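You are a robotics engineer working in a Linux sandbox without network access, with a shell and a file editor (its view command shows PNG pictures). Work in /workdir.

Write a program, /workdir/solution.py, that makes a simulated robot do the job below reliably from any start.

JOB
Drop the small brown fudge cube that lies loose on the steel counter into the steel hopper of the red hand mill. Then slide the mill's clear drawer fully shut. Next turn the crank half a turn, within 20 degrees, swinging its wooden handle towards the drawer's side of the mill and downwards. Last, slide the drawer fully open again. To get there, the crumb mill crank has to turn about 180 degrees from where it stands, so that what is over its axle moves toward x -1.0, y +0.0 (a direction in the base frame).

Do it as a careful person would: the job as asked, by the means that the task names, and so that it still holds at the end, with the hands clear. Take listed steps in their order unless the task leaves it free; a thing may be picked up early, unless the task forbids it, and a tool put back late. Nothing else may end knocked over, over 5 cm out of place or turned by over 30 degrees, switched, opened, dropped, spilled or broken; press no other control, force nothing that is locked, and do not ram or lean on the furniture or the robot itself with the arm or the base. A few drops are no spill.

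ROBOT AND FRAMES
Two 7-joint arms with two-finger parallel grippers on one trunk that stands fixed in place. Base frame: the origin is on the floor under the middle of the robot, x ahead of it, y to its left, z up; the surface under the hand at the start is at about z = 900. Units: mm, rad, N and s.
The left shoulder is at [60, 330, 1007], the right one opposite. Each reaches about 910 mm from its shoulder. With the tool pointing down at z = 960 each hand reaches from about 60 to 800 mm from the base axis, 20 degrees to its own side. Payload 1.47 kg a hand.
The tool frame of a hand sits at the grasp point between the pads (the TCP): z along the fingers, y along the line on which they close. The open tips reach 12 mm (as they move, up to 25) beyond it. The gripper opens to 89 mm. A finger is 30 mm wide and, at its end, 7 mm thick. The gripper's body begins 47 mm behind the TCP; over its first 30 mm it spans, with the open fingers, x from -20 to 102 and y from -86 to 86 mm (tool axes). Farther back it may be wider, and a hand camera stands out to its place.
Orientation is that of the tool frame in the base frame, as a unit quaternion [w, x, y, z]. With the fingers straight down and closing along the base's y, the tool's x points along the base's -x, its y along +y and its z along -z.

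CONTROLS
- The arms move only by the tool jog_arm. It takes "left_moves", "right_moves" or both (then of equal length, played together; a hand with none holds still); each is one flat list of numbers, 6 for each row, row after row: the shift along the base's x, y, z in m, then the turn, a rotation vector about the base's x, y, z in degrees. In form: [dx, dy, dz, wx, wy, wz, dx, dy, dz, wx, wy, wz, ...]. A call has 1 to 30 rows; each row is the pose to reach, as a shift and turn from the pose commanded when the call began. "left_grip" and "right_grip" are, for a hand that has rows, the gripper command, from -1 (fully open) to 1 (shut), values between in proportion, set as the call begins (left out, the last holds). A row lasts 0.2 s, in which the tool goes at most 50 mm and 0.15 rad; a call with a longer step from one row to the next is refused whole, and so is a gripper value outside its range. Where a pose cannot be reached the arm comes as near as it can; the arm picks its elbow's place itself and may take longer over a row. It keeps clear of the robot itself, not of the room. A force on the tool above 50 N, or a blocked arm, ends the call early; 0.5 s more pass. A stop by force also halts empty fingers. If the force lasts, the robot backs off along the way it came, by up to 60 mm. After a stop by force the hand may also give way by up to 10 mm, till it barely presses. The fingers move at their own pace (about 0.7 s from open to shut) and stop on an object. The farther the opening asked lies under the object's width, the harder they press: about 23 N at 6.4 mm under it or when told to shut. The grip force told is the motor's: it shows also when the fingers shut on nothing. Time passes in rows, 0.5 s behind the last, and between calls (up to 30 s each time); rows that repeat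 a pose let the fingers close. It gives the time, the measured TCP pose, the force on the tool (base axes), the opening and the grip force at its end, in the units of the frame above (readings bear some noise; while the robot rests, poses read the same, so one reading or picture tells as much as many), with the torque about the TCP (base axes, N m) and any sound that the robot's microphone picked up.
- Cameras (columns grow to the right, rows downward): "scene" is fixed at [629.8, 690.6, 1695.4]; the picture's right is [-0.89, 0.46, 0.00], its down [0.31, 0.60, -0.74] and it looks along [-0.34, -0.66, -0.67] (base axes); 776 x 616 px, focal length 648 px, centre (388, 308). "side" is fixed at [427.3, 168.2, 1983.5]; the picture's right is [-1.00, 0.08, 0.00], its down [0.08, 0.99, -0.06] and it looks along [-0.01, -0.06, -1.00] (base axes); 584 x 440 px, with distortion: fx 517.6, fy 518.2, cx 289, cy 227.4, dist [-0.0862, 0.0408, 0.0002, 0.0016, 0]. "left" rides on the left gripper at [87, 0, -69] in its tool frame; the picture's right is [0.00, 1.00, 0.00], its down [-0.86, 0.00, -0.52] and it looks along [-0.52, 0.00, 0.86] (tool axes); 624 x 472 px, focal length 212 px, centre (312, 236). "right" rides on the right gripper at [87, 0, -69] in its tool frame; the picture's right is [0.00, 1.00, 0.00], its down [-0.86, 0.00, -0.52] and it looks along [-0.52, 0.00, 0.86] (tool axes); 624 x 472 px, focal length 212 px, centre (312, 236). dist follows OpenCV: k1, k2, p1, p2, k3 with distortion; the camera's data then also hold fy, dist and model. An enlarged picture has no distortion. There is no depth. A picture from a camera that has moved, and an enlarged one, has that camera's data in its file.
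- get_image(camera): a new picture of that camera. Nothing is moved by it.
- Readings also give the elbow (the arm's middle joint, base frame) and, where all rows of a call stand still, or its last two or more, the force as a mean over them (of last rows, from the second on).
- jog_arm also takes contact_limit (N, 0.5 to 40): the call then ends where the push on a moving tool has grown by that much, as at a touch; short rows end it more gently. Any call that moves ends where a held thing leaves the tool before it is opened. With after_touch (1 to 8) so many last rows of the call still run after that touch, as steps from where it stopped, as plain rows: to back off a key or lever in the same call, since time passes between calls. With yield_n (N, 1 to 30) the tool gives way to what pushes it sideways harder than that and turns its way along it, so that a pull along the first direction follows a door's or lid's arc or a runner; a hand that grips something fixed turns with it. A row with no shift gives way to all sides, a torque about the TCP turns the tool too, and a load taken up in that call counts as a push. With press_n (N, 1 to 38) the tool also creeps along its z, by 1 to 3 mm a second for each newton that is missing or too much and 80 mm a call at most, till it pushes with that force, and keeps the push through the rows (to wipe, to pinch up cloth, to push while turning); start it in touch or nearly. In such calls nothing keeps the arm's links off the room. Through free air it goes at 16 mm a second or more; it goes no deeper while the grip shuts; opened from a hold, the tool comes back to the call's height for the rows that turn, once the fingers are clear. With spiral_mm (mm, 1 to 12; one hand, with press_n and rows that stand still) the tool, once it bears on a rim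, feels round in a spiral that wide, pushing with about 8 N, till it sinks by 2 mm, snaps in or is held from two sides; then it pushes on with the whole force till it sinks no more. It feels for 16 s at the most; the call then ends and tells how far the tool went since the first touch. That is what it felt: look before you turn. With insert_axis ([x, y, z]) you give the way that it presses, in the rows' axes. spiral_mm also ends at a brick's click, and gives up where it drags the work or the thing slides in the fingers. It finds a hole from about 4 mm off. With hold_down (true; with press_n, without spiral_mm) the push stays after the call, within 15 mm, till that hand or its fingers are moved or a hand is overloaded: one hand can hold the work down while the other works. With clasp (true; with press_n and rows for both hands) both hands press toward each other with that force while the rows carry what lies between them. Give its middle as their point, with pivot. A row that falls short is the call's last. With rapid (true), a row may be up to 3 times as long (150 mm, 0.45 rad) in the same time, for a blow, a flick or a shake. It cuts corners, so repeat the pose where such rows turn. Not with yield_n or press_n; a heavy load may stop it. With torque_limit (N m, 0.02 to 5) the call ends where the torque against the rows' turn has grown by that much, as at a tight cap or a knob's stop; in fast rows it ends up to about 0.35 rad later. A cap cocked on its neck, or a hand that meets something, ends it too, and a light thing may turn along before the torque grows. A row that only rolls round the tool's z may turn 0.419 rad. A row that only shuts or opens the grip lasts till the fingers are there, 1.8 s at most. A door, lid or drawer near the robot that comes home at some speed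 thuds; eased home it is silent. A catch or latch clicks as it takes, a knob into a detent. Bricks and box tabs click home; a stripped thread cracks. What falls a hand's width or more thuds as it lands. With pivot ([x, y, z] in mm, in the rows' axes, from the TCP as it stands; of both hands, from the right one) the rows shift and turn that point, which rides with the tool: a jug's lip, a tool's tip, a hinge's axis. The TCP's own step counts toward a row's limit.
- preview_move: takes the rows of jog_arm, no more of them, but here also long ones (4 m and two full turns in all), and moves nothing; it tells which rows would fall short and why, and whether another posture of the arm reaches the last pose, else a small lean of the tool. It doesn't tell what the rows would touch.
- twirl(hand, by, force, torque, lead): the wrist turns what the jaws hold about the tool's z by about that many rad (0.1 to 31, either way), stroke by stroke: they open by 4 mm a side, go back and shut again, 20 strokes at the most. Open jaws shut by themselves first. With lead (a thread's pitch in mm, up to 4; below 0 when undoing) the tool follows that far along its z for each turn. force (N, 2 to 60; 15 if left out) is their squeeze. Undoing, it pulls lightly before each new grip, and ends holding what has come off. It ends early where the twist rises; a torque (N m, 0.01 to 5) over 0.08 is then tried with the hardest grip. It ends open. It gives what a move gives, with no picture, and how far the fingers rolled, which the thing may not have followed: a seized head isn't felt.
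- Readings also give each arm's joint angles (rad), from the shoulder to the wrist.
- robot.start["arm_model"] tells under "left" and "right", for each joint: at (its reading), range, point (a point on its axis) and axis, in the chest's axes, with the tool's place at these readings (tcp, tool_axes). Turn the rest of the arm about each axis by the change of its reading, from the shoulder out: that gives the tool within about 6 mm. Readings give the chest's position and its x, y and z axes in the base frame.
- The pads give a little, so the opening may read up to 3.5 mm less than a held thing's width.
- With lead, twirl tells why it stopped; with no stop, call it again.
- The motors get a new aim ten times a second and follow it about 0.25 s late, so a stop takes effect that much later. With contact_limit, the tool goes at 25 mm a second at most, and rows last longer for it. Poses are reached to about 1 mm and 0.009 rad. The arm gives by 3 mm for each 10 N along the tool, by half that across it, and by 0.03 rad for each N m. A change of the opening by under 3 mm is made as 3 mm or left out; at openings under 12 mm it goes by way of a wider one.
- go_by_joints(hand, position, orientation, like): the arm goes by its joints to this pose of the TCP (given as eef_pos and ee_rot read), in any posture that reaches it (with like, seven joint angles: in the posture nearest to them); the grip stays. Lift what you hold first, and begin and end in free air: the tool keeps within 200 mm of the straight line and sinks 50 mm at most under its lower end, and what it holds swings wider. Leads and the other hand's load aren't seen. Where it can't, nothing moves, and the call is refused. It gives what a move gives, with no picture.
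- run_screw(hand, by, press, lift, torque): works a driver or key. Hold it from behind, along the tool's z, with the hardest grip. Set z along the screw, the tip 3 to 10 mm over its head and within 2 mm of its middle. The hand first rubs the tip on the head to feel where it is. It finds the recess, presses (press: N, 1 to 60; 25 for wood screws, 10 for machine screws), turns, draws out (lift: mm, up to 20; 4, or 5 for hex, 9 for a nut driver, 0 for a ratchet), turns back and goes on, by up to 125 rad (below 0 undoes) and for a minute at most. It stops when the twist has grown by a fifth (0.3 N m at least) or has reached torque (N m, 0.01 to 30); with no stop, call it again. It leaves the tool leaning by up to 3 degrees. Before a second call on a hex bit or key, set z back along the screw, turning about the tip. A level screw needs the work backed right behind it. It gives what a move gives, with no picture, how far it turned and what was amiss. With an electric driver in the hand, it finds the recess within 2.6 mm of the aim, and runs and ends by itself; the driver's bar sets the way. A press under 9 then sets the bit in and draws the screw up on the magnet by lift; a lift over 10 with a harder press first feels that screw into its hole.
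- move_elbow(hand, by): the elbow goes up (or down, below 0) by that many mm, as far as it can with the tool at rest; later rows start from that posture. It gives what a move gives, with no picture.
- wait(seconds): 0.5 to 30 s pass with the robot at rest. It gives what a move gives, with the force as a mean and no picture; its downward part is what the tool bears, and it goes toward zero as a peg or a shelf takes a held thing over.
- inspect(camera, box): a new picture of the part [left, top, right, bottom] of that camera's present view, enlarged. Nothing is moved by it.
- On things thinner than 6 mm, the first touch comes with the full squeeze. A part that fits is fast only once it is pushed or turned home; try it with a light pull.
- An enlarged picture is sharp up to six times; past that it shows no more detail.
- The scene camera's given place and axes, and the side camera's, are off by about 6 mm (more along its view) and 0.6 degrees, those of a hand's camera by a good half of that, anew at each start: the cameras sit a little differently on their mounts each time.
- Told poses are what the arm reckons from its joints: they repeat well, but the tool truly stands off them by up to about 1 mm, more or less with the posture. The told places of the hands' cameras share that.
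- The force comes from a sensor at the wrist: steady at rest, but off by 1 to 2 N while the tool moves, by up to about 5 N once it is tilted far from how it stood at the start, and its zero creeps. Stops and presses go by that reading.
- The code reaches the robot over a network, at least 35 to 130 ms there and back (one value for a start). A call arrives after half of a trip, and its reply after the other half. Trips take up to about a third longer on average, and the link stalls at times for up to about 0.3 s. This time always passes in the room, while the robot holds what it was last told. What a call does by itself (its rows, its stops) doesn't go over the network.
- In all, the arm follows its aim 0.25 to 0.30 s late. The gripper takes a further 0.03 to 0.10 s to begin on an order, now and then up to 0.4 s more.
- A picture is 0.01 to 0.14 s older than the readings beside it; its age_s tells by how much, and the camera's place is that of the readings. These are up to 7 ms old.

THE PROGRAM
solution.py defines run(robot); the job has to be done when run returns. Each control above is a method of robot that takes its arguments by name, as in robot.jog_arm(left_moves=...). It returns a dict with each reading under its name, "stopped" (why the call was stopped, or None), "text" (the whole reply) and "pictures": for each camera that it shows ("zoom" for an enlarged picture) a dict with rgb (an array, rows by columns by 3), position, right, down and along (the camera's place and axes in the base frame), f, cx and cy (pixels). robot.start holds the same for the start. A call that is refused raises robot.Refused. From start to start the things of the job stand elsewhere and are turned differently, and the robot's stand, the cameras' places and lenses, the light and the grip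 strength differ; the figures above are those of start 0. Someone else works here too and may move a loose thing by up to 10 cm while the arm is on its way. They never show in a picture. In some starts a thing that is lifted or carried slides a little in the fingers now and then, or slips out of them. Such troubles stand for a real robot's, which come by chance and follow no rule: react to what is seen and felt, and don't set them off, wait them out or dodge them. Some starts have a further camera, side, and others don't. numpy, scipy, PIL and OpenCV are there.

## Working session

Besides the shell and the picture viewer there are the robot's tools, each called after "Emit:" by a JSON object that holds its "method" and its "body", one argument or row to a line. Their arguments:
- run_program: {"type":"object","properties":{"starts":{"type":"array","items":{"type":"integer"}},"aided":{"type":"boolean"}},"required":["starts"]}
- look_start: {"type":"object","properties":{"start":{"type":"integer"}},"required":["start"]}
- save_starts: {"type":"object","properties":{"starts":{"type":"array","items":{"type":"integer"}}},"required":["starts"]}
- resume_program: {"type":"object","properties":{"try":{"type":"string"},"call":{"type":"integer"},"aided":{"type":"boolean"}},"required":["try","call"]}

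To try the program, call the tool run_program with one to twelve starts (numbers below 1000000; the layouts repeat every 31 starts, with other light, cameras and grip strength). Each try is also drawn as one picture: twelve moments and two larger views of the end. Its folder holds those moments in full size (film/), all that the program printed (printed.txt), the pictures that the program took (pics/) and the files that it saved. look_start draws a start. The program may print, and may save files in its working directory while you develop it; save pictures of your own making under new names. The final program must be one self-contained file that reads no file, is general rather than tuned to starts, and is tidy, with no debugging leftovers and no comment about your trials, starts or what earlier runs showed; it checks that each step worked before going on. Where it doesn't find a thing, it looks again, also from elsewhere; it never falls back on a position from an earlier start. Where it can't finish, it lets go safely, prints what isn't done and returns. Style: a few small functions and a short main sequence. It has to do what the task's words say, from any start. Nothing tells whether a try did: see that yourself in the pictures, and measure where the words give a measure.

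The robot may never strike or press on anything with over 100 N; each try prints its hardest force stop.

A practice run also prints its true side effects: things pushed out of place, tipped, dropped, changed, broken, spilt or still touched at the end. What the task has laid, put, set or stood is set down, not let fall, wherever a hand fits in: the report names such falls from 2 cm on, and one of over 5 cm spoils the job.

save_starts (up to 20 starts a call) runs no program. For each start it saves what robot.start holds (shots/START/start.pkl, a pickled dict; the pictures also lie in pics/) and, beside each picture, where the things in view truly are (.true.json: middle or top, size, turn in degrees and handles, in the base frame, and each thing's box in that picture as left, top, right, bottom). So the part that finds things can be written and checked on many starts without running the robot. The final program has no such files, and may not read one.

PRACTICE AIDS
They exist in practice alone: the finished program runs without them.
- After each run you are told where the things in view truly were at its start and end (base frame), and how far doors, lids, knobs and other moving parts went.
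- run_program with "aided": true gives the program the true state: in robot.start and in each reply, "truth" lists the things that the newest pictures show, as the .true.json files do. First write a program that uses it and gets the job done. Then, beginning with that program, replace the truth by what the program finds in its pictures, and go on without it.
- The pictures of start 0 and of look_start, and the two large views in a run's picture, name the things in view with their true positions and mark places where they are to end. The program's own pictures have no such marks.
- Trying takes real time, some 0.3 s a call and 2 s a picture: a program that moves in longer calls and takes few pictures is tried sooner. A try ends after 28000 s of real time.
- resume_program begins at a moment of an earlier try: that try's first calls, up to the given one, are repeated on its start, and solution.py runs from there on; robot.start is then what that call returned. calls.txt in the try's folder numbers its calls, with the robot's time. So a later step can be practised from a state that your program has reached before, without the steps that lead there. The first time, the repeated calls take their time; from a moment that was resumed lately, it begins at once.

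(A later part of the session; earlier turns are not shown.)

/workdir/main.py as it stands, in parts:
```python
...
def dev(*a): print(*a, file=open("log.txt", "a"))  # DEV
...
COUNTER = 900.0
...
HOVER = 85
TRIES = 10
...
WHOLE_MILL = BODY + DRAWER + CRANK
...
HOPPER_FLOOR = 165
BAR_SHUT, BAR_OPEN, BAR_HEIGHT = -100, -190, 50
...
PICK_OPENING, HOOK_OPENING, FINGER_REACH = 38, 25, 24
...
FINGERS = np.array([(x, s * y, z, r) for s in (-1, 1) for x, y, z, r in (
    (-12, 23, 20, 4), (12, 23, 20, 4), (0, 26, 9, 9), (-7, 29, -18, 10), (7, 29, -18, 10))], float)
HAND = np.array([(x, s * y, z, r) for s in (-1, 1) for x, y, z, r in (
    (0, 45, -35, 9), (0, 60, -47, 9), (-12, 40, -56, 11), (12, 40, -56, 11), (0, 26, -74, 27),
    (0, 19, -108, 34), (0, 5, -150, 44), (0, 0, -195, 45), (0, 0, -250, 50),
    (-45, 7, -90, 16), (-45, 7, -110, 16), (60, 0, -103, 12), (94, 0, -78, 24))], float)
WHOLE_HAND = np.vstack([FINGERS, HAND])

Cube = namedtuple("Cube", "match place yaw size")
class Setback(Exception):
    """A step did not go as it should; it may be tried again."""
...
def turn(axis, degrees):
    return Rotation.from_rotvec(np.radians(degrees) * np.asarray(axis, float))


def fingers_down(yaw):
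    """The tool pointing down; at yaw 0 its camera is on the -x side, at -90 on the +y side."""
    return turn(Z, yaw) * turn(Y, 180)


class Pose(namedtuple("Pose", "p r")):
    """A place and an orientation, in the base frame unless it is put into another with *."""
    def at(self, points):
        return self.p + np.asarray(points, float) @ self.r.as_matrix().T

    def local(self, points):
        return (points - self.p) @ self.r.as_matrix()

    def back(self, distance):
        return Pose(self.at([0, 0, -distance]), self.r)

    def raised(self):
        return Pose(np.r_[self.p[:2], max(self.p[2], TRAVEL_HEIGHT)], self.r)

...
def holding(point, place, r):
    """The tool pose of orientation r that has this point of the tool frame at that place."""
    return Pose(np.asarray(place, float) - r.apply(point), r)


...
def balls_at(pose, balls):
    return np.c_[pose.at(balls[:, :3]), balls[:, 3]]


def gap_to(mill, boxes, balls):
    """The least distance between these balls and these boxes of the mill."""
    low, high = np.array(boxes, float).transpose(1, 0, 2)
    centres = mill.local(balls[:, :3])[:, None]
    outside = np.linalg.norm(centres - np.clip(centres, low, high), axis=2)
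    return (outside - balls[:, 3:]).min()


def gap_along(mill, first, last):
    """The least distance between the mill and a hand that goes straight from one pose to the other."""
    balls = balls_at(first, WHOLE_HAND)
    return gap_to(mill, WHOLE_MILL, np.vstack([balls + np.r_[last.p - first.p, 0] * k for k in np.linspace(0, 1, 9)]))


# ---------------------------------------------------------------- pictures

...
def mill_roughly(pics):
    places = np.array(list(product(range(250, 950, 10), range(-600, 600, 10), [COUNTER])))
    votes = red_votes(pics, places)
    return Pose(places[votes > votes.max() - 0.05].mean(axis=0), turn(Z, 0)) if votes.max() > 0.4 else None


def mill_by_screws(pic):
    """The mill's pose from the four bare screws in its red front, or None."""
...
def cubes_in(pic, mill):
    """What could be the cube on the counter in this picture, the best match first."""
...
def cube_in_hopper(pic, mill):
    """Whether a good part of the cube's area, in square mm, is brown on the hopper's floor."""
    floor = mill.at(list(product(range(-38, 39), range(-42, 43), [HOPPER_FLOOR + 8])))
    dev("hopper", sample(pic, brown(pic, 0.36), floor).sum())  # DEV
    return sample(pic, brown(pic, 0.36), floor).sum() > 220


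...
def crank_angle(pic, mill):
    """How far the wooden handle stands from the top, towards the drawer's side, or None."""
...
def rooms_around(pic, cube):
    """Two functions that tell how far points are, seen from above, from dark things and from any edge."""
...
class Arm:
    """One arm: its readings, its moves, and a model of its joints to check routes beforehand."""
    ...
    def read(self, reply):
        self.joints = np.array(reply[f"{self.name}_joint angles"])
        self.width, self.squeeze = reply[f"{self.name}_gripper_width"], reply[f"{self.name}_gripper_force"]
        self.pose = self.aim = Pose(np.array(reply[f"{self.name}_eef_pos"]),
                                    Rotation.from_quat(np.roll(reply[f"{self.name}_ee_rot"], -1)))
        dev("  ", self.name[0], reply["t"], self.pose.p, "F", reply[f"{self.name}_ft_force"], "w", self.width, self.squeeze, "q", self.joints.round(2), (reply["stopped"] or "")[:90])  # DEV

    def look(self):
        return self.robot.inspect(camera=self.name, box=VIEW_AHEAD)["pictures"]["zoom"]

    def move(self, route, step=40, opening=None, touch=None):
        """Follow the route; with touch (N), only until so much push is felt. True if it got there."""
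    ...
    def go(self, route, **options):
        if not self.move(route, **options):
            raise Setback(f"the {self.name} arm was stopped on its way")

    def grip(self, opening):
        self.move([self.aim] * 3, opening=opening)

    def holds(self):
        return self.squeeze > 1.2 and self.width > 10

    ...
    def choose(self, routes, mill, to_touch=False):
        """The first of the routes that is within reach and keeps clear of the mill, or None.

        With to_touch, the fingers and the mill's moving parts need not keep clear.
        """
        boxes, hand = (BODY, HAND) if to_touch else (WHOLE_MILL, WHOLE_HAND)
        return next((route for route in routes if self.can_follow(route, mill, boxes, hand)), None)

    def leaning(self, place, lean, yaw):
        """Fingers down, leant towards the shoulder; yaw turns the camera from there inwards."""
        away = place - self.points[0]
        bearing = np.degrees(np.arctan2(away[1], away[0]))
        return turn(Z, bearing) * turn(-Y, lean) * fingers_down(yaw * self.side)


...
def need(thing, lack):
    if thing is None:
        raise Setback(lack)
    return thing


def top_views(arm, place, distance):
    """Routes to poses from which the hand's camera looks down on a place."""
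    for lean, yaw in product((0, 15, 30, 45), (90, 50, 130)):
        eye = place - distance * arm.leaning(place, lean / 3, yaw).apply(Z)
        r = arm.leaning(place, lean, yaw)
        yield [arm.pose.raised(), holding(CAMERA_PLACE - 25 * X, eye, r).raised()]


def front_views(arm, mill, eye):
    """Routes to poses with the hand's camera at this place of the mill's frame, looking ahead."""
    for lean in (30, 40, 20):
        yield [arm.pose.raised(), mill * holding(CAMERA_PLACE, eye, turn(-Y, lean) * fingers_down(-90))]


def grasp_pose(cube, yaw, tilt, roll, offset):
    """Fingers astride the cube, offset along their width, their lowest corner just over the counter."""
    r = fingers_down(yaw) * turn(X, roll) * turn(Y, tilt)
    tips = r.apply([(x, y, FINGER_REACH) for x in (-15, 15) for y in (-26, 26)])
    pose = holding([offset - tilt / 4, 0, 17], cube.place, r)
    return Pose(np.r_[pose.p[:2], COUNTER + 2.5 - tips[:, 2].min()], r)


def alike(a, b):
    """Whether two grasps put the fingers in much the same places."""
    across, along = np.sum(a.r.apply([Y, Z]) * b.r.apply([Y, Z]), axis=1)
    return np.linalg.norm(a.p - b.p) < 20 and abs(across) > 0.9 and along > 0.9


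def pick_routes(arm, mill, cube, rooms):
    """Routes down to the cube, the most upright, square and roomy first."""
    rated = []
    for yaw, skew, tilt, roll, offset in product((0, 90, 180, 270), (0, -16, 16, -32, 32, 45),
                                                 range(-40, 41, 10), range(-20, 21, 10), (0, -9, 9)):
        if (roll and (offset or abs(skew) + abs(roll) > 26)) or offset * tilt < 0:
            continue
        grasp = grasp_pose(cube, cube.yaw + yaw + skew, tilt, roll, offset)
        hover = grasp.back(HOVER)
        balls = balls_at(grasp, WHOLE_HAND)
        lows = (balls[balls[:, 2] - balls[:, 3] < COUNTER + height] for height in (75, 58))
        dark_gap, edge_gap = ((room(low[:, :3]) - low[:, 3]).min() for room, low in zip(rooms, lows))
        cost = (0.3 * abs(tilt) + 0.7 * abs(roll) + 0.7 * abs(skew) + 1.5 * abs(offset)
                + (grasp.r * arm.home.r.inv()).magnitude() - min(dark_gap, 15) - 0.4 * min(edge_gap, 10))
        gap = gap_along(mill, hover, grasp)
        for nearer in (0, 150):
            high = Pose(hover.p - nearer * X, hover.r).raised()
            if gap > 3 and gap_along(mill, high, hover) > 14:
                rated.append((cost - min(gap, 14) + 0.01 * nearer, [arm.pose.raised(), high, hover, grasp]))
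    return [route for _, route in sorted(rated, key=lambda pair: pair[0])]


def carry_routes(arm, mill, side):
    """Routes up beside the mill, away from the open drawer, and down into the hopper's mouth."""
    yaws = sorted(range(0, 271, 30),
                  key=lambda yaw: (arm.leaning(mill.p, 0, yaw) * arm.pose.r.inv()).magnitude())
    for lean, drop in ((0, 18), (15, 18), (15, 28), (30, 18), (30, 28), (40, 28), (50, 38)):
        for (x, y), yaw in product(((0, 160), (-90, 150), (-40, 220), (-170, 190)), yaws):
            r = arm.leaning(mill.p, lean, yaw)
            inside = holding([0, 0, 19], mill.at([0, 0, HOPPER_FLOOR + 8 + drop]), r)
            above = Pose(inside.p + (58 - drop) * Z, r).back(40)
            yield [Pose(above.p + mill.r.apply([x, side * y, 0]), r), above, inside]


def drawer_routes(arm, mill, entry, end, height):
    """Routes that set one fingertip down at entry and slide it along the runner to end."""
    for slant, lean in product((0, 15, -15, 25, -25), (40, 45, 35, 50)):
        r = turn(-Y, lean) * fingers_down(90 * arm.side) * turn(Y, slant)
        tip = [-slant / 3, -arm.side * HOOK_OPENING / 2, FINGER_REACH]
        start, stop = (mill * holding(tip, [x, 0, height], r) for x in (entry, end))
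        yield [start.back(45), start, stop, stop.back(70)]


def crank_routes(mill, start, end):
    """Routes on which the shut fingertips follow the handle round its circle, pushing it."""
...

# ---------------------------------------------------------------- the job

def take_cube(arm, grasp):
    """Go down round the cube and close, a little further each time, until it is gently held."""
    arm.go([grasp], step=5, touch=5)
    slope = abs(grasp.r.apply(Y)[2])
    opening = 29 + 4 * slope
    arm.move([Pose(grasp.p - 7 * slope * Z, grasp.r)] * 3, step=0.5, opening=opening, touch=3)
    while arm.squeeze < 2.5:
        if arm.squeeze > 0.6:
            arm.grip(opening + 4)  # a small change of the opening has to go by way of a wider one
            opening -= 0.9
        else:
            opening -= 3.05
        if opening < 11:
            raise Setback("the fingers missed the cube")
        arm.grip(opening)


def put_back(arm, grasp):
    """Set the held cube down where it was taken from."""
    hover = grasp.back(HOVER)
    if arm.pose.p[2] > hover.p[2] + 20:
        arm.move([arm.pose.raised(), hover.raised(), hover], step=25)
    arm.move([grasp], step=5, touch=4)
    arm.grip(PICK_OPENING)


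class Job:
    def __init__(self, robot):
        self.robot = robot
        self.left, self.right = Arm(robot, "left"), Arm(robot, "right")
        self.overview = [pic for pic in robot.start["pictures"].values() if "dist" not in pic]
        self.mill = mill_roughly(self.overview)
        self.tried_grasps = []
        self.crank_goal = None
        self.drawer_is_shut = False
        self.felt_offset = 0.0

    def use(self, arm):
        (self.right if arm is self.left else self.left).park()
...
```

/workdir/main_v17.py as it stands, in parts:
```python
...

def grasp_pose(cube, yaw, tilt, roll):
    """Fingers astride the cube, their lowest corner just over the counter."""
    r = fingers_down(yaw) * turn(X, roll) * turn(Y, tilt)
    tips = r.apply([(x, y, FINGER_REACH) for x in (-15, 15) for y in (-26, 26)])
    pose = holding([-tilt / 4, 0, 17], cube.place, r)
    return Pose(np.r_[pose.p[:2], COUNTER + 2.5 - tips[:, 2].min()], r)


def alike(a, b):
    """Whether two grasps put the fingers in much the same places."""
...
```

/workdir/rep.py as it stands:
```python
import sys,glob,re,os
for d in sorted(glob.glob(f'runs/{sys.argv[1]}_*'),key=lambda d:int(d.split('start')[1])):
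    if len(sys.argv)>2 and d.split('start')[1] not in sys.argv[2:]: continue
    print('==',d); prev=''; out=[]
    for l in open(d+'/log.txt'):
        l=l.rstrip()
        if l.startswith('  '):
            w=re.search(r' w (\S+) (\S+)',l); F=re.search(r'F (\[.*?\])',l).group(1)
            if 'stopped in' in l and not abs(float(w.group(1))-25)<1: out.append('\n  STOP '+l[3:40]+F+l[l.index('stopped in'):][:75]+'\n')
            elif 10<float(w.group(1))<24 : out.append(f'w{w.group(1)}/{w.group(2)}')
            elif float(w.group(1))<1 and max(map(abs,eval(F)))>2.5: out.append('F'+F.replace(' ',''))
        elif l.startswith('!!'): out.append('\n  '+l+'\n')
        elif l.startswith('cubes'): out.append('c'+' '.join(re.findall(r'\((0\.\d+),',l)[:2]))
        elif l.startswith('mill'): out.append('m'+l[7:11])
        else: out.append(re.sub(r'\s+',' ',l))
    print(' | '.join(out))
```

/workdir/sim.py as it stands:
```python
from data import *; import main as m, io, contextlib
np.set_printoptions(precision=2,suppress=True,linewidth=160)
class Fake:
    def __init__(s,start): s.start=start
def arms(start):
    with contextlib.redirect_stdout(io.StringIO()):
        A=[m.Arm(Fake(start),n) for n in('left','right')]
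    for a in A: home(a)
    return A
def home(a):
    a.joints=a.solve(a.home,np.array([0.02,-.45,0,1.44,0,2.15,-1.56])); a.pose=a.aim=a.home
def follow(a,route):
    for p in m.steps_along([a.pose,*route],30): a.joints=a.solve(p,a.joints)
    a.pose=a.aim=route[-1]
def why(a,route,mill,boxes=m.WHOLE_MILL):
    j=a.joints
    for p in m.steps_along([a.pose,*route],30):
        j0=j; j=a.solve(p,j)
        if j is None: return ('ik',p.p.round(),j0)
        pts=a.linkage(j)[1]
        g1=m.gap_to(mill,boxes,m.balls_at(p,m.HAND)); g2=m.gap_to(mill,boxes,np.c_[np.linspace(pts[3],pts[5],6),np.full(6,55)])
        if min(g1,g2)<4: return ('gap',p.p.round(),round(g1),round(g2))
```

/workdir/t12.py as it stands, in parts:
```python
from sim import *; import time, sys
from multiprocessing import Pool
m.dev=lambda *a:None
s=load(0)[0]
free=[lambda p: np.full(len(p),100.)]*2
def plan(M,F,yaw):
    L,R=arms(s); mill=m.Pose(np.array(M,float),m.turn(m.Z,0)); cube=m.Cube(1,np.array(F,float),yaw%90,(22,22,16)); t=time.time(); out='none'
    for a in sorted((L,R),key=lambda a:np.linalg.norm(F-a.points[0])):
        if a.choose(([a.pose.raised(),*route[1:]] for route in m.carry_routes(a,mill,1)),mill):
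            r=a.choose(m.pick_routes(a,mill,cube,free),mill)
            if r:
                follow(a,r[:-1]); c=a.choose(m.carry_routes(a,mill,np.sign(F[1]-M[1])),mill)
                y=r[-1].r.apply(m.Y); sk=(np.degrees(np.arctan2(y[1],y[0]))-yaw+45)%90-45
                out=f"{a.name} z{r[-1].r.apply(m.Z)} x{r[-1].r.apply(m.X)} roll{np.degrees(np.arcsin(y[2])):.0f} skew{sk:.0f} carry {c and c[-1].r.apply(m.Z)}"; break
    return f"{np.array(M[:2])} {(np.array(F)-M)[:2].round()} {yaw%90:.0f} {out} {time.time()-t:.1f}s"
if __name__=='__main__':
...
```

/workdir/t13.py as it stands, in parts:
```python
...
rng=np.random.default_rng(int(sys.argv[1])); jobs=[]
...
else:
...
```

```bash
cd /workdir && python - <<'E'
s=open('main.py').read()
def sub(a,b,new):
    global s
    i=s.index(a); j=s.index(b,i) if b else len(s); s=s[:i]+new+s[j:]
def rep(a,b):
    global s
    assert a in s,a
    s=s.replace(a,b)
rep('''WHOLE_HAND = np.vstack([FINGERS, HAND])
''','''OPEN_HAND = np.vstack([FINGERS, HAND])
SHUT_HAND = np.vstack([FINGERS - np.sign(FINGERS) * [0, PICK_OPENING / 2, 0, 0], HAND])
''')
s=s.replace('WHOLE_HAND','OPEN_HAND')
rep('''    def back(self, distance):
''','''    def shifted(self, shift):
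        return Pose(self.p + shift, self.r)

    def back(self, distance):
''')
sub('def gap_along','# ---------------------------------------------------------------- pictures','''def gap_along(mill, hand, first, last):
    """The least distance between the mill and a hand that goes straight from one pose to the other."""
    balls = balls_at(first, hand)
    shifts = np.linspace(0, np.r_[last.p - first.p, 0], 9)
    return gap_to(mill, WHOLE_MILL, np.vstack(balls + shifts[:, None]))


''')
sub('def grasp_pose','def alike','''def grasp_pose(cube, yaw, tilt, roll):
    """Fingers astride the cube, their lowest corner just over the counter."""
    r = fingers_down(yaw) * turn(X, roll) * turn(Y, tilt)
    tips = r.apply([(x, y, FINGER_REACH) for x in (-15, 15) for y in (-26, 26)])
    pose = holding([-tilt / 4, 0, 17], cube.place, r)
    return Pose(np.r_[pose.p[:2], COUNTER + 2.5 - tips[:, 2].min()], r)


''')
sub('def pick_routes','def drawer_routes','''def pick_routes(arm, mill, cube, rooms):
    """Routes down to the cube, the most upright, square and roomy first."""
    rated = []
    for yaw, skew, tilt, roll in product(range(0, 360, 90), (0, -16, 16), range(-40, 41, 10), range(-20, 21, 10)):
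        grasp = grasp_pose(cube, cube.yaw + yaw + skew, tilt, roll)
        hover = grasp.back(HOVER)
        gap = gap_along(mill, OPEN_HAND, hover, grasp)
        if gap < 3 or abs(skew) + abs(roll) > 30:
            continue
        balls = balls_at(grasp, OPEN_HAND)
        lows = (balls[balls[:, 2] - balls[:, 3] < COUNTER + height] for height in (75, 58))
        dark_gap, edge_gap = ((room(low[:, :3]) - low[:, 3]).min() for room, low in zip(rooms, lows))
        cost = (0.3 * abs(tilt) + 0.7 * abs(roll) + 0.6 * abs(skew) + (grasp.r * arm.home.r.inv()).magnitude()
                - min(gap, 14) - min(dark_gap, 15) - 0.4 * min(edge_gap, 10))
        for nearer in (0, 150):
            high = hover.shifted(-nearer * X).raised()
            if gap_along(mill, OPEN_HAND, high, hover) > 14:
                rated.append((cost + 0.01 * nearer, [arm.pose.raised(), high, hover, grasp]))
    return [route for _, route in sorted(rated, key=lambda pair: pair[0])]


def drag_routes(arm, mill, cube):
    """Routes that bring the shut fingertips just over the cube's top, and from there away from the mill."""
    away = mill.r.apply([0, np.copysign(45, mill.local(cube.place)[1]), 0])
    for lean, bearing, yaw in product(range(0, 41, 10), range(0, 360, 30), range(0, 360, 45)):
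        r = turn(Z, bearing) * turn(Y, lean) * fingers_down(yaw)
        lowest = np.sign(r.inv().apply(-Z).round(2)) * [15, 7, FINGER_REACH]
        over = holding(lowest, cube.place + (cube.size[2] / 2 + 8) * Z, r)
        hover = over.back(HOVER)
        if (gap_along(mill, SHUT_HAND, hover, over.shifted(-8 * Z)) > 4
                and gap_along(mill, SHUT_HAND, hover.raised(), hover) > 14):
            yield [arm.pose.raised(), hover.raised(), hover, over, over.shifted(away)]


def carry_routes(arm, mill, side):
    """Routes up beside the mill, away from the open drawer, and down into the hopper's mouth."""
    yaws = sorted(range(0, 271, 30),
                  key=lambda yaw: (arm.leaning(mill.p, 0, yaw) * arm.pose.r.inv()).magnitude())
    for lean, drop in ((0, 18), (15, 18), (15, 28), (22, 28), (30, 18), (30, 28), (40, 28), (35, 38), (50, 38)):
        for (x, y), yaw in product(((0, 160), (-90, 150), (-40, 220), (-170, 190)), yaws):
            r = arm.leaning(mill.p, lean, yaw)
            inside = holding([0, 0, 19], mill.at([0, 0, HOPPER_FLOOR + 8 + drop]), r)
            above = inside.shifted((58 - drop) * Z).back(40)
            yield [above.shifted(mill.r.apply([x, side * y, 0])), above, inside]


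def reaches_hopper(arm, mill):
    return arm.choose(([arm.pose.raised(), *route[1:]] for route in carry_routes(arm, mill, 1)), mill)


''')
sub('# ---------------------------------------------------------------- the job',None,'''# ---------------------------------------------------------------- the job

def take_cube(arm, grasp):
    """Go down round the cube and close, a little further each time, until it is gently held."""
    arm.go([grasp], step=5, touch=5)
    slope = abs(grasp.r.apply(Y)[2])
    opening = 29 + 4 * slope
    arm.move([grasp.shifted(-7 * slope * Z)] * 3, step=0.5, opening=opening, touch=3)
    while arm.squeeze < 2.5:
        if arm.squeeze > 0.6:
            arm.grip(opening + 4)  # a small change of the opening has to go by way of a wider one
            opening -= 0.9
        else:
            opening -= 3.05
        if opening < 11:
            raise Setback("the fingers missed the cube")
        arm.grip(opening)


def put_back(arm, grasp):
    """Set the held cube down where it was taken from."""
    hover = grasp.back(HOVER)
    if arm.pose.p[2] > hover.p[2] + 20:
        arm.move([arm.pose.raised(), hover.raised(), hover], step=25)
    arm.move([grasp], step=5, touch=4)
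    arm.grip(PICK_OPENING)


class Job:
    def __init__(self, robot):
        self.robot = robot
        self.left, self.right = Arm(robot, "left"), Arm(robot, "right")
        self.overview = [pic for pic in robot.start["pictures"].values() if "dist" not in pic]
        self.mill = mill_roughly(self.overview)
        self.tried_grasps = []
        self.crank_goal = None
        self.drawer_is_shut = False
        self.felt_offset = 0.0

    def park(self):
        self.left.park()
        self.right.park()

    def nearest_first(self, place):
        return sorted((self.left, self.right), key=lambda arm: np.linalg.norm(place - arm.points[0]))

    def assign(self, arms, routes_of, to_touch=False):
        """The first arm that can follow one of its routes, with that route, or None; the other arm is parked."""
        for arm in arms:
            route = arm.choose(routes_of(arm), self.mill, to_touch)
            if route:
                (self.right if arm is self.left else self.left).park()
                return arm, route
        return None

    def look_round(self, *cameras):
        return [self.robot.get_image(camera=name)["pictures"][name] for name in cameras]

    def view_from_front(self, eye):
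        """A close picture from this place of the mill's frame, or None."""
        route = self.mill and self.right.choose(front_views(self.right, self.mill, eye), self.mill)
        if route:
            self.right.go(route)
        return route and self.right.look()

    def view_from_above(self, place, distance):
        """The arm that now looks down on the place, or None."""
        arm, route = self.assign(self.nearest_first(place), lambda arm: top_views(arm, place, distance)) or (None, None)
        if arm:
            arm.go(route)
        return arm

    def locate_mill(self):
        """Find the mill afresh by its screws, corrected by what the touch on the shut drawer has told."""
        for eye in ((-280, 30, 300), (-290, 0, 370), (-250, 40, 340)):
            self.park()
            expected, pic = self.mill, self.view_from_front(eye)
            found = pic and mill_by_screws(pic)
            if found and np.linalg.norm(found.p - expected.p) < 40:
                self.mill = found.shifted(found.r.apply(self.felt_offset * X))
                return
            self.mill = found or mill_roughly(self.look_round("scene", "left", "right")) or expected
        raise Setback("the mill was not found")

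    def hopper_is_fed(self):
        arm = self.view_from_above(self.mill.at([0, 0, HOPPER_FLOOR]), 195)
        return cube_in_hopper(need(arm, "the hopper is out of reach").look(), self.mill)

    def find_cube(self):
        """The cube as seen from above, with that picture: at the likely places first, then all round."""
        pics, self.overview = self.overview or self.look_round("scene", "left", "right"), None
        sightings = [cube for pic in pics for cube in cubes_in(pic, self.mill)]
        likely = sorted(sightings, key=lambda cube: -sum(
            other.match ** 4 for other in sightings if np.linalg.norm(other.place - cube.place) < 30))
        places = [cube.place for cube in likely[:3]] + [self.mill.at([x, y, 8]) for x, y in (
            (-60, 190), (120, 170), (-100, 420), (-150, -170), (100, -170))]
        for _ in range(10):
            if not places:
                break
            place = places.pop(0)
            arm = self.view_from_above(place, 350)
            if arm:
                pic = arm.look()
                for cube in cubes_in(pic, self.mill)[:1] or cubes_in(*self.look_round(arm.name), self.mill)[:1]:
                    if np.linalg.norm(cube.place - place) > 45:
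                        places.insert(0, cube.place)
                    elif cube.match > 0.77:
                        return cube, pic
        raise Setback("the cube was not found")

    def draw_aside(self, cube):
        """Draw the cube away from the mill with the fingertips lightly on its top."""
        arm, (*approach, over, aside) = need(
            self.assign(self.nearest_first(cube.place), lambda arm: drag_routes(arm, self.mill, cube), to_touch=True),
            "the cube is out of reach")
        dev("drag", arm.name, over.p.round(1), over.r.apply(Z).round(2), over.r.apply(X).round(2))  # DEV
        arm.go(approach, opening=0)
        arm.go([over], step=5, touch=3)
        arm.move([over.shifted(-14 * Z)], step=0.8, touch=2)
        down = (arm.pose.p[2] - over.p[2] - 1) * Z
        arm.go([over.shifted(down), aside.shifted(down)], step=4, touch=8)
        arm.go([aside], step=4)

    def hover_over_cube(self):
        """Bring an arm that also reaches the hopper over the cube; give the arm and a grasp not yet tried."""
        cube, pic = self.find_cube()
        rooms = rooms_around(pic, cube)
        choice = self.assign(
            (arm for arm in self.nearest_first(cube.place) if reaches_hopper(arm, self.mill)),
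            lambda arm: (route for route in pick_routes(arm, self.mill, cube, rooms)
                         if not any(alike(route[-1], tried) for tried in self.tried_grasps)))
        if choice is None:
            self.draw_aside(cube)
            raise Setback("the cube could not be taken where it lay, and was drawn aside")
        arm, (*approach, grasp) = choice
        self.tried_grasps.append(grasp)
        dev("grasp", arm.name, grasp.p.round(1), grasp.r.apply(Z).round(2), grasp.r.apply(X).round(2))  # DEV
        arm.go(approach, opening=PICK_OPENING)
        for seen in cubes_in(arm.look(), self.mill):
            shift = (seen.place - cube.place) * [1, 1, 0]
            if np.linalg.norm(shift) < 14:
                return arm, grasp.shifted(shift) if seen.match > 0.7 else grasp
        raise Setback("the cube is no longer where it was")

    def feed_hopper(self):
        self.locate_mill()
        if self.tried_grasps and self.hopper_is_fed():
            return
        arm, grasp = self.hover_over_cube()
        routes = carry_routes(arm, self.mill, np.sign(self.mill.local(grasp.p)[1]))
        beside, above, inside = need(arm.choose(routes, self.mill), "there is no way into the hopper")
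        dev("carry", inside.p.round(1), inside.r.apply(Z).round(2), inside.r.apply(X).round(2))  # DEV
        take_cube(arm, grasp)
        try:
            arm.go([grasp.back(HOVER), beside, above], step=25)
            arm.go([inside], step=5, touch=6)
        except Setback:
            if arm.holds():
                put_back(arm, grasp)
            raise
        arm.grip(arm.width + 8)
        arm.go([above])
        if not self.hopper_is_fed():
            raise Setback("the cube is not in the hopper")

    def slide_drawer(self, entry, end, height):
        """Slide the drawer to its stop with one fingertip; give how far beyond end the stop was felt."""
        self.locate_mill()
        arm, (above, start, stop, _) = need(
            self.assign((self.right, self.left), lambda arm: drawer_routes(arm, self.mill, entry, end, height),
                        to_touch=True), "the drawer is out of reach")
        way = self.mill.r.apply(X) * np.sign(end - entry)
        arm.go([above], opening=HOOK_OPENING)
        arm.go([start], step=5, touch=5)
        arm.move([stop.shifted(-12 * way)], step=5, touch=6)
        stopped = not arm.move([stop.shifted(12 * way)], step=0.8, touch=4)
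        miss = (arm.pose.p - stop.p) @ way
        dev("drawer miss", round(miss, 1), stopped)  # DEV
        slack = stop.shifted((miss - 5) * way)
        arm.go([slack], step=2.5)
        arm.go([slack.back(70)], step=15)
        if not stopped or abs(miss) > 10:
            raise Setback("the drawer did not meet its stop")
        return miss

    def shut_drawer(self):
        self.felt_offset += self.slide_drawer(BAR_OPEN - 24, BAR_SHUT - 10, BAR_HEIGHT - 12)
        self.drawer_is_shut = True

    def open_drawer(self):
        if not self.drawer_is_shut:
            self.shut_drawer()
        self.drawer_is_shut = False
        self.slide_drawer(BAR_SHUT + 17, BAR_OPEN + 12, BAR_HEIGHT - 6)

    def read_crank(self):
        for eye in ((-130, -120, 370), (-190, -130, 350)):
            pic = self.view_from_front(eye)
            angle = pic and crank_angle(pic, self.mill)
            if angle is not None:
                return angle
        raise Setback("the crank's handle was not found")

    def turn_crank(self):
        self.locate_mill()
        arm, angle = self.right, self.read_crank()
        if self.crank_goal is None:
            self.crank_goal = angle + 180
        if abs(angle - self.crank_goal) > 10:
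            above, behind, *arc, clear = need(
                arm.choose(crank_routes(self.mill, angle, self.crank_goal), self.mill, to_touch=True),
                "the crank is out of reach")
            arm.go([above], opening=0)
            arm.go([behind], step=5, touch=5)
            arm.go(arc, step=5, touch=12)
            arm.go([clear])
            if abs(self.read_crank() - self.crank_goal) > 10:
                raise Setback("the crank is not at half a turn")


def succeeds(job, step):
    for _ in range(TRIES):
        try:
            step()
            return True
        except (Setback, job.robot.Refused) as trouble:
            print(f"{step.__name__}: {trouble}")
            dev(f"!! {step.__name__}: {trouble}")  # DEV
            job.park()
    return False


def run(robot):
    job = Job(robot)
    job.park()
    steps = [job.feed_hopper, job.shut_drawer, job.turn_crank, job.open_drawer]
    while steps and succeeds(job, steps[0]):
        steps.pop(0)
    job.park()
    print("Not done: " + ", ".join(step.__name__ for step in steps) if steps else "Done.")
''')
open('main.py','w').write(s)
t=open('t12.py').read()
t=t.replace("""    return f"{np.array(M[:2])}""","""    if out=='none':
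        for a in sorted((L,R),key=lambda a:np.linalg.norm(F-a.points[0])):
            r=a.choose(m.drag_routes(a,mill,cube),mill,True)
            if r: out=f"DRAG {a.name} z{r[-1].r.apply(m.Z)} x{r[-1].r.apply(m.X)}"; break
    return f"{np.array(M[:2])}""")
open('t12.py','w').write(t)
t=open('t13.py').read()
t=t.replace("else:\n","""elif sys.argv[2]=='tight':
    for k in range(40):
        M=np.array([rng.choice([480,530,580,630]),rng.choice([-80,20,70,120]),900.]) if k%5 else np.array([730,-230,900.])
        rel=[[rng.uniform(-85,85),rng.uniform(92,100),8],[rng.uniform(-190,-93),rng.uniform(72,85),8],[rng.uniform(-105,-92),rng.uniform(72,90),8],[rng.uniform(92,110),rng.uniform(20,95),8]][k%4]
        jobs.append((M,M+rel,rng.uniform(0,90)))
else:
""")
open('t13.py','w').write(t)
E
python -c "import main"; cp main.py solution.py; timeout 560 python t13.py 1 tight | cut -c1-130
```

```text
[ 730. -230.] [  2. 100.] 49 none 0.4s
[480. -80.] [-158.   82.] 18 DRAG left z[ 0.  0. -1.] x[-0. -1. -0.] 0.7s
[580.  20.] [-92.  85.] 14 DRAG left z[-0.   -0.5  -0.87] x[ 1. -0. -0.] 0.8s
[530. 120.] [93. 60.] 41 none 0.9s
[530. -80.] [24. 99.] 13 DRAG left z[-0.   -0.64 -0.77] x[ 1. -0.  0.] 0.4s
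[ 730. -230.] [-114.   74.] 78 none 0.4s
[630. 120.] [-96.  87.] 58 DRAG left z[-0.   -0.5  -0.87] x[ 1. -0. -0.] 3.0s
[630. 120.] [92. 71.] 83 none 3.3s
[630. 120.] [66. 97.] 15 DRAG left z[ 0.32 -0.56 -0.77] x[ 0.87  0.5  -0.  ] 3.3s
[480.  20.] [-173.   77.] 57 DRAG left z[ 0.15  0.09 -0.98] x[0.25 0.96 0.12] 0.3s
[ 730. -230.] [-94.  83.] 49 DRAG right z[ 0.32 -0.56 -0.77] x[ 0.87  0.5  -0.  ] 0.3s
[630. -80.] [105.  30.] 34 none 1.4s
[480.  20.] [28. 96.] 10 DRAG left z[-0.32 -0.56 -0.77] x[ 0.87 -0.5  -0.  ] 0.3s
[480. -80.] [-160.   79.] 54 DRAG right z[ 0.15  0.09 -0.98] x[0.25 0.96 0.12] 0.8s
[530. 120.] [-102.   74.] 27 DRAG left z[-0.   -0.64 -0.77] x[ 1. -0.  0.] 0.9s
[ 730. -230.] [107.  29.] 66 none 0.4s
[580. -80.] [-18.  94.] 28 DRAG left z[-0.   -0.64 -0.77] x[ 1. -0.  0.] 0.8s
[480.  20.] [-94.  82.] 45 DRAG left z[-0.   -0.64 -0.77] x[ 1. -0.  0.] 0.4s
[480. -80.] [-99.  76.] 27 DRAG right z[ 0.56 -0.32 -0.77] x[0.82 0.34 0.45] 0.8s
[530. 120.] [106.  22.] 40 none 1.0s
[ 730. -230.] [-22.  96.] 78 DRAG right z[ 0.56 -0.32 -0.77] x[0.5  0.87 0.  ] 0.3s
[480.  70.] [-114.   75.] 48 DRAG left z[-0.   -0.64 -0.77] x[ 1. -0.  0.] 0.4s
[630.  70.] [-103.   89.] 13 left z[ 0.21 -0.13 -0.97] x[ 0.19 -0.97  0.17] roll-10 skew0 carry [ 0.24 -0.11 -0.97] 1.1s
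[580.  70.] [100.  92.] 86 left z[-0.02 -0.34 -0.94] x[ 1.   -0.07 -0.  ] roll20 skew0 carry [ 0.23 -0.12 -0.97] 1.2s
[480. 120.] [29. 99.] 23 DRAG left z[-0.32 -0.56 -0.77] x[ 0.87 -0.5  -0.  ] 0.9s
[ 730. -230.] [-181.   82.] 62 DRAG right z[-0. -0. -1.] x[ 0.  1. -0.] 0.2s
[480. -80.] [-100.   80.] 2 DRAG left z[-0.   -0.5  -0.87] x[ 1. -0. -0.] 0.8s
[580. 120.] [99. 45.] 79 none 1.3s
[530.  20.] [-71.  99.] 55 right z[ 0.43 -0.29 -0.85] x[-0.48  0.72 -0.49] roll10 skew-16 carry [ 0.21  0.15 -0.97] 1.4s
[480. -80.] [-101.   81.] 87 DRAG left z[-0.   -0.5  -0.87] x[ 1. -0. -0.] 0.8s
[ 730. -230.] [-104.   75.] 50 none 0.4s
[630.  20.] [99. 62.] 56 none 1.1s
[530.  20.] [-17. 100.] 89 left z[-0.01 -0.5  -0.87] x[ 0.02  0.87 -0.5 ] roll-0 skew0 carry [ 0.22 -0.14 -0.97] 1.8s
[480. -80.] [-128.   73.] 72 none 0.9s
[480.  20.] [-95.  87.] 18 DRAG left z[-0.   -0.5  -0.87] x[ 1. -0. -0.] 0.4s
[ 730. -230.] [106.  41.] 82 none 0.4s
[530.  70.] [-33.  93.] 5 DRAG left z[-0.   -0.64 -0.77] x[ 1. -0.  0.] 0.4s
[480. 120.] [-126.   74.] 61 DRAG left z[-0.   -0.64 -0.77] x[ 1. -0.  0.] 0.9s
[630. -80.] [-92.  84.] 85 DRAG left z[-0.   -0.64 -0.77] x[ 1. -0.  0.] 1.4s
[580. 120.] [94. 56.] 58 none 1.3s
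```

```bash
cd /workdir && python - <<'E'
s=open('main.py').read()
s=s.replace("product(range(0, 41, 10), range(0, 360, 30), range(0, 360, 45))","product(range(0, 41, 10), range(0, 360, 30), range(0, 360, 30))")
s=s.replace("over = holding(lowest, cube.place + (cube.size[2] / 2 + 8) * Z, r)","over = holding(lowest, cube.place + away / 10 + (cube.size[2] / 2 + 8) * Z, r)")
open('main.py','w').write(s)
E
cp main.py solution.py; timeout 560 python t13.py 1 tight | cut -c1-130 | grep none; sed -n 15,32p runs/017_start75/calls.txt;  sed -n 36,48p runs/017_start69/calls.txt
```

```text
[530. 120.] [93. 60.] 41 none 1.0s
[630. 120.] [92. 71.] 83 none 3.4s
[630. -80.] [105.  30.] 34 none 1.6s
[ 730. -230.] [107.  29.] 66 none 0.5s
[530. 120.] [106.  22.] 40 none 1.2s
[580. 120.] [99. 45.] 79 none 1.3s
[630.  20.] [99. 62.] 56 none 1.1s
[ 730. -230.] [106.  41.] 82 none 0.5s
[580. 120.] [94. 56.] 58 none 1.3s
15 26.1 s jog_arm
16 27.6 s go_by_joints
17 30.5 s jog_arm
18 30.6 s inspect
19 31.9 s jog_arm
20 33.8 s go_by_joints
21 37.3 s jog_arm
22 37.4 s inspect
23 37.5 s get_image
24 37.6 s get_image
25 37.8 s get_image
26 39.8 s jog_arm
27 39.9 s inspect
28 41.7 s go_by_joints
29 44.7 s jog_arm
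30 44.8 s inspect
31 46.0 s jog_arm
32 47.8 s go_by_joints
36 61.9 s get_image
37 62.0 s get_image
38 64.7 s jog_arm
39 64.8 s inspect
40 69.5 s jog_arm
41 69.6 s inspect
42 72.0 s jog_arm
43 74.2 s go_by_joints
44 76.6 s jog_arm
45 76.7 s inspect
46 79.1 s jog_arm
47 79.2 s inspect
48 79.3 s get_image
```

Emit:
{"method": "resume_program", "body": {
  "try": "runs/017_start75",
  "call": 23
}}

```text
start 75: the program ran to its end; ended at 236 s after 94 calls; force stops 0; side effects: none; picture: runs/019_start75/film.png
truly, at the start (base frame, mm): fudge piece middle [351.0, 164.0, 908.0], turned -172.0 degrees; crumb mill hopper top [530.0, 70.0, 1065.0], turned -90.0 degrees; crumb mill drawer middle [426.0, 70.0, 939.0], slid to 90.0 (shut 0.0, open 90.0); crumb mill crank middle [530.0, 56.0, 1036.0], turned to 0.0 degrees (shut 0.0, open 360.0); crumb mill middle [530.0, 70.0, 1017.0], turned -90.0 degrees
truly, at the end (base frame, mm): fudge piece middle [515.0, 78.0, 1072.0], turned 0.0 degrees; crumb mill hopper top [530.0, 70.0, 1065.0], turned -90.0 degrees; crumb mill drawer middle [426.0, 70.0, 939.0], slid to 90.0 (shut 0.0, open 90.0); crumb mill crank middle [530.0, 56.0, 1024.0], turned to 176.2 degrees (shut 0.0, open 360.0); juice beaker middle [428.0, -300.0, 937.0], turned 180.0 degrees; citrus press lever middle [665.0, -490.0, 1280.0], turned to 80.0 degrees (shut 80.0, open 0.0); induction plate heat dial middle [489.0, 390.0, 937.0], turned to 210.0 degrees (shut 210.0, open 0.0)
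truly, parts that move: crumb mill drawer slides from 0 (shut) to 90 (open) mm: 90 at the start, -0 to 90 on the way, 90 at the end; crumb mill crank turns from 0 (shut) to 360 (open) degrees: 0 at the start, 0 to 176.2 on the way, 176.2 at the end; induction plate heat dial turns from 210 (shut) to 0 (open) degrees: 210 at the start, 210 to 210 on the way, 210 at the end; citrus press lever turns from 80 (shut) to 0 (open) degrees: 80 at the start, 80 to 80 on the way, 80 at the end; sugar cupboard door turns from 0 (shut) to 110 (open) degrees: 0 at the start, 0 to 0 on the way, 0 at the end; whisk drawer slides from 0 (shut) to 595 (open) mm: 0 at the start, 0 to 0 on the way, 0 at the end
feed_hopper: the cube could not be taken where it lay, and was drawn aside
feed_hopper: the fingers missed the cube
Done.
```

Emit:
{"method": "resume_program", "body": {
  "try": "runs/017_start69",
  "call": 35
}}

```text
start 69: the program ran to its end; ended at 173 s after 82 calls; force stops 0; side effects: none; picture: runs/020_start69/film.png
truly, at the start (base frame, mm): fudge piece middle [735.0, -100.0, 908.0], turned 87.0 degrees; crumb mill hopper top [730.0, -230.0, 1065.0], turned -90.0 degrees; crumb mill drawer middle [626.0, -230.0, 939.0], slid to 90.0 (shut 0.0, open 90.0); crumb mill crank middle [730.0, -244.0, 1036.0], turned to 0.0 degrees (shut 0.0, open 360.0)
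truly, at the end (base frame, mm): fudge piece middle [816.0, -108.0, 908.0], turned 99.0 degrees; crumb mill drawer middle [626.0, -230.0, 939.0], slid to 90.0 (shut 0.0, open 90.0); crumb mill crank middle [730.0, -244.0, 1036.0], turned to 0.0 degrees (shut 0.0, open 360.0)
truly, parts that move: crumb mill drawer slides from 0 (shut) to 90 (open) mm: 90 at the start, 90 to 90 on the way, 90 at the end; crumb mill crank turns from 0 (shut) to 360 (open) degrees: 0 at the start, 0 to 0 on the way, 0 at the end; induction plate heat dial turns from 210 (shut) to 0 (open) degrees: 210 at the start, 210 to 210 on the way, 210 at the end
feed_hopper: the cube is out of reach
feed_hopper: the cube is out of reach
feed_hopper: the cube is out of reach
feed_hopper: the cube is out of reach
feed_hopper: the cube is out of reach
feed_hopper: the cube is out of reach
feed_hopper: the cube is out of reach
feed_hopper: the cube is out of reach
feed_hopper: the cube is out of reach
feed_hopper: the cube is out of reach
Not done: feed_hopper, shut_drawer, turn_crank, open_drawer
```

```bash
cd /workdir && python rep.py 019 | cut -c1-900; grep -n -A8 "^drag" runs/019_start75/log.txt | cut -c1-200; grep -n -B3 -A12 "^grasp" runs/019_start75/log.txt | sed -n 1,20p | cut -c1-200; ls runs/019_start75/pics | grep png; grep "^cubes" runs/020_start69/log.txt | head -3
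cat > t23.py <<'E'
from t12 import *
from collections import Counter
M=np.array([730,-230,900.]); F=np.array([816,-108,908.])
L,R=arms(s); mill=m.Pose(M,m.turn(m.Z,0)); cube=m.Cube(1,F,9,(22,22,16))
for a in (L,R):
    rs=m.pick_routes(a,mill,cube,free)
    print(a.name,bool(m.reaches_hopper(a,mill)),len(rs),Counter(str((why(a,r,mill) or [0])[0]) for r in rs[:300]))
    print(sorted(max(np.linalg.norm(p.back(m.WRIST_SETBACK).p-a.points[0]) for p in r).round() for r in rs)[:20])
    rs=list(m.drag_routes(a,mill,cube))
    print(' drag',len(rs),sorted(max(np.linalg.norm(p.back(m.WRIST_SETBACK).p-a.points[0]) for p in r).round() for r in rs)[:20])
E
python t23.py
```

```text
== runs/019_start75
w21.6/0.2 | w21.6/0.0 | m0.32 | c0.83 0.52 | w21.6/0.1 | c0.94 0.49 | drag left [414.6 163.5 957.2] [-0.17 -0.3 -0.94] [ 0.98 -0.03 -0.17] | 
  STOP l 63.8 [414.3 163.4 948.1] F [0.0, 0.[0.0, 0.0, 1.1]stopped in row 15 (left hand): the force on the tool changed by as much as 
 | 
  !! feed_hopper: the cube could not be taken where it lay, and was drawn aside
 | m0.36 | c0.81 0.44 | c0.88 0.52 | c0.8 | c0.96 0.21 | grasp left [426.8 173.8 930.5] [-0.41 -0.49 -0.77] [-0.49 -0.59 0.64] | c0.93 | carry [ 529.2 72.2 1110. ] [ 0. 0. -1.] [-0.48 -0.88 -0. ] | w22.9/0.0 | w19.9/0.0 | w16.8/0.0 | w14.1/0.0 | 
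  !! feed_hopper: the fingers missed the cube
 | w14.1/0.1 | w14.1/0.0 | m0.37 | w14.1/0.0 | hopper 15 | c0.47 0.36 | c0.68 0.63 | c | w14.1/0.0 | c0.92 | w14.1/0.0 | c0.94 | grasp left [423.2 226.8 926.5] [-0. -0. -1.] [ 0.64 0.77 -0. ] | c0.85 | carry [ 529.1 72.3 1110. ] [-0. -0. -1.] [ 0.48 0.88 -0. ] | w22.9/0.1 | w21.6/3.1 | w21.6/3.2 | w21.6/3.6 | hopper 533 | m0.35 | drawer miss 1.0 True | m0.36 | crank 0.83 -4 | F[1.2,0.1,3.5] | F[-3.1,0.2,1.1] | crank 0.83 180 | m0.36 | drawer miss 0.9 True
11:drag left [414.6 163.5 957.2] [-0.17 -0.3  -0.94] [ 0.98 -0.03 -0.17]
12-   l 55.9 [ 428.6  188.7 1037.1] F [0.1, 0.2, 0.1] w 0.0 22.8 q [ 0.05 -0.21  0.11  2.07  0.35  1.42  0.08] 
13-   l 60.1 [414.1 163.1 957.6] F [0.2, 0.1, 0.4] w 0.0 22.6 q [ 0.09 -0.18  0.16  2.28  0.39  1.18  0.07] 
14-   l 63.8 [414.3 163.4 948.1] F [0.0, 0.0, 1.1] w 0.0 22.5 q [ 0.09 -0.18  0.16  2.29  0.4   1.15  0.06] stopped in row 15 (left hand): the force on the tool changed by as much as was asked; the 
15-   l 67.0 [414.5 208.6 946.8] F [-0.1, -0.1, 0.3] w 0.0 22.8 q [ 0.04 -0.2   0.1   2.32  0.37  1.19 -0.03] 
16-   l 68.3 [414.7 208.3 957.6] F [0.2, -0.1, 0.0] w 0.0 22.6 q [ 0.04 -0.21  0.1   2.3   0.36  1.22 -0.02] 
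17-!! feed_hopper: the cube could not be taken where it lay, and was drawn aside
18-   l 70.3 [ 456.7  281.5 1189.3] F [0.1, -0.1, 0.0] w 0.0 22.5 q [-0.04 -0.04 -0.03  1.45  0.3   1.92  0.01] 
19-   l 73.1 [ 300.2  329.5 1300.3] F [0.3, 0.0, -0.1] w 0.0 22.4 q [ 0.02 -0.45 -0.01  1.44 -0.    2.15 -1.56] 
26-   r 79.5 [ 300.4 -330.2 1300. ] F [-0.1, -0.1, 0.5] w 88.8 0.1 q [ 0.   -0.45 -0.    1.44  0.    2.15 -1.57] 
27-   l 82.3 [ 455.1  223.2 1192.9] F [0.1, 0.1, 0.1] w 0.0 23.0 q [ 0.16 -0.15  0.09  1.54  0.02  1.74 -1.74] 
28-cubes [(0.96, [425.0, 171.0, 911.0], 140, 16), (0.21, [745.0, 149.0, 911.0], 172, 16)]
29:grasp left [426.8 173.8 930.5] [-0.41 -0.49 -0.77] [-0.49 -0.59  0.64]
30-   l 85.9 [461.1 217.  995.5] F [0.0, 0.0, 0.4] w 38.0 0.0 q [ 0.03  0.14 -0.05  1.85  0.51  1.65 -2.39] 
31-cubes [(0.93, [423.0, 169.0, 911.0], 140, 16)]
32-carry [ 529.2   72.2 1110. ] [ 0.  0. -1.] [-0.48 -0.88 -0.  ]
33-   l 90.4 [424.7 173.3 930.2] F [-0.1, 0.0, 0.3] w 38.0 0.0 q [ 0.09  0.1   0.    2.1   0.56  1.42 -2.4 ] 
34-   l 92.6 [425.9 172.5 929.8] F [-0.1, 0.0, 0.1] w 28.8 0.1 q [ 0.09  0.1   0.    2.1   0.56  1.42 -2.4 ] 
35-   l 93.9 [426.  172.5 929.8] F [-0.1, 0.1, 0.4] w 26.0 0.1 q [ 0.09  0.1   0.    2.1   0.56  1.42 -2.4 ] 
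36-   l 95.2 [426.  172.5 929.8] F [-0.1, 0.0, 0.3] w 22.9 0.0 q [ 0.09  0.1   0.    2.1   0.56  1.42 -2.4 ] 
37-   l 96.4 [426.  172.5 929.8] F [0.0, -0.1, 0.3] w 19.9 0.0 q [ 0.09  0.1   0.    2.1   0.56  1.42 -2.4 ] 
38-   l 97.6 [426.  172.5 929.8] F [0.0, -0.1, 0.3] w 16.8 0.0 q [ 0.09  0.1   0.    2.1   0.56  1.42 -2.4 ] 
39-   l 98.9 [426.  172.5 929.8] F [-0.1, -0.1, 0.3] w 14.1 0.0 q [ 0.09  0.1   0.    2.1   0.56  1.42 -2.4 ] 
40-!! feed_hopper: the fingers missed the cube
41-   l 101.4 [ 547.7  318.7 1157.8] F [0.2, 0.2, 0.3] w 14.1 0.1 q [-0.23  0.77 -0.02  0.45  0.62  2.42 -2.14] 
--
53-cubes [(0.92, [423.0, 226.0, 911.0], 140, 16)]
54-   l 118.0 [ 440.2  286.  1192. ] F [0.2, -0.3, 0.2] w 14.1 0.0 q [ 0.02 -0.24  0.07  1.64  0.02  1.74 -1.75] 
55-cubes [(0.94, [423.0, 227.0, 911.0], 140, 16)]
030_scene.png
034_zoom.png
039_zoom.png
052_zoom.png
053_scene.png
054_left.png
055_right.png
060_zoom.png
062_zoom.png
076_zoom.png
081_zoom.png
082_scene.png
083_left.png
084_right.png
086_zoom.png
088_zoom.png
091_zoom.png
105_zoom.png
108_zoom.png
121_zoom.png
123_zoom.png
133_zoom.png
136_zoom.png
cubes [(0.79, [817.0, -92.0, 908.0], 12, 22), (0.54, [945.0, -135.0, 908.0], 40, 22), (0.48, [945.0, -202.0, 908.0], 52, 22)]
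cubes [(0.94, [808.0, -102.0, 908.0], 12, 22), (0.71, [1149.0, -284.0, 908.0], 16, 22), (0.68, [1146.0, -214.0, 911.0], 108, 16)]
cubes [(0.79, [817.0, -92.0, 908.0], 12, 22), (0.53, [944.0, -134.0, 908.0], 36, 22), (0.5, [945.0, -202.0, 908.0], 36, 22)]
left False 265 Counter({'ik': 265})
[np.float64(729.0), np.float64(732.0), np.float64(746.0), np.float64(755.0), np.float64(755.0), np.float64(759.0), np.float64(761.0), np.float64(764.0), np.float64(768.0), np.float64(768.0), np.float64(768.0), np.float64(769.0), np.float64(779.0), np.float64(780.0), np.float64(780.0), np.float64(786.0), np.float64(786.0), np.float64(789.0), np.float64(790.0), np.float64(790.0)]
 drag 251 [np.float64(747.0), np.float64(752.0), np.float64(752.0), np.float64(752.0), np.float64(753.0), np.float64(753.0), np.float64(754.0), np.float64(754.0), np.float64(754.0), np.float64(780.0), np.float64(782.0), np.float64(782.0), np.float64(786.0), np.float64(786.0), np.float64(786.0), np.float64(788.0), np.float64(788.0), np.float64(791.0), np.float64(791.0), np.float64(804.0)]
right True 265 Counter({'ik': 265})
[np.float64(736.0), np.float64(736.0), np.float64(737.0), np.float64(756.0), np.float64(758.0), np.float64(759.0), np.float64(759.0), np.float64(776.0), np.float64(791.0), np.float64(792.0), np.float64(792.0), np.float64(799.0), np.float64(805.0), np.float64(805.0), np.float64(805.0), np.float64(807.0), np.float64(807.0), np.float64(809.0), np.float64(809.0), np.float64(809.0)]
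 drag 251 [np.float64(749.0), np.float64(749.0), np.float64(755.0), np.float64(757.0), np.float64(757.0), np.float64(757.0), np.float64(759.0), np.float64(759.0), np.float64(764.0), np.float64(764.0), np.float64(786.0), np.float64(790.0), np.float64(793.0), np.float64(799.0), np.float64(799.0), np.float64(804.0), np.float64(827.0), np.float64(830.0), np.float64(837.0), np.float64(846.0)]
```

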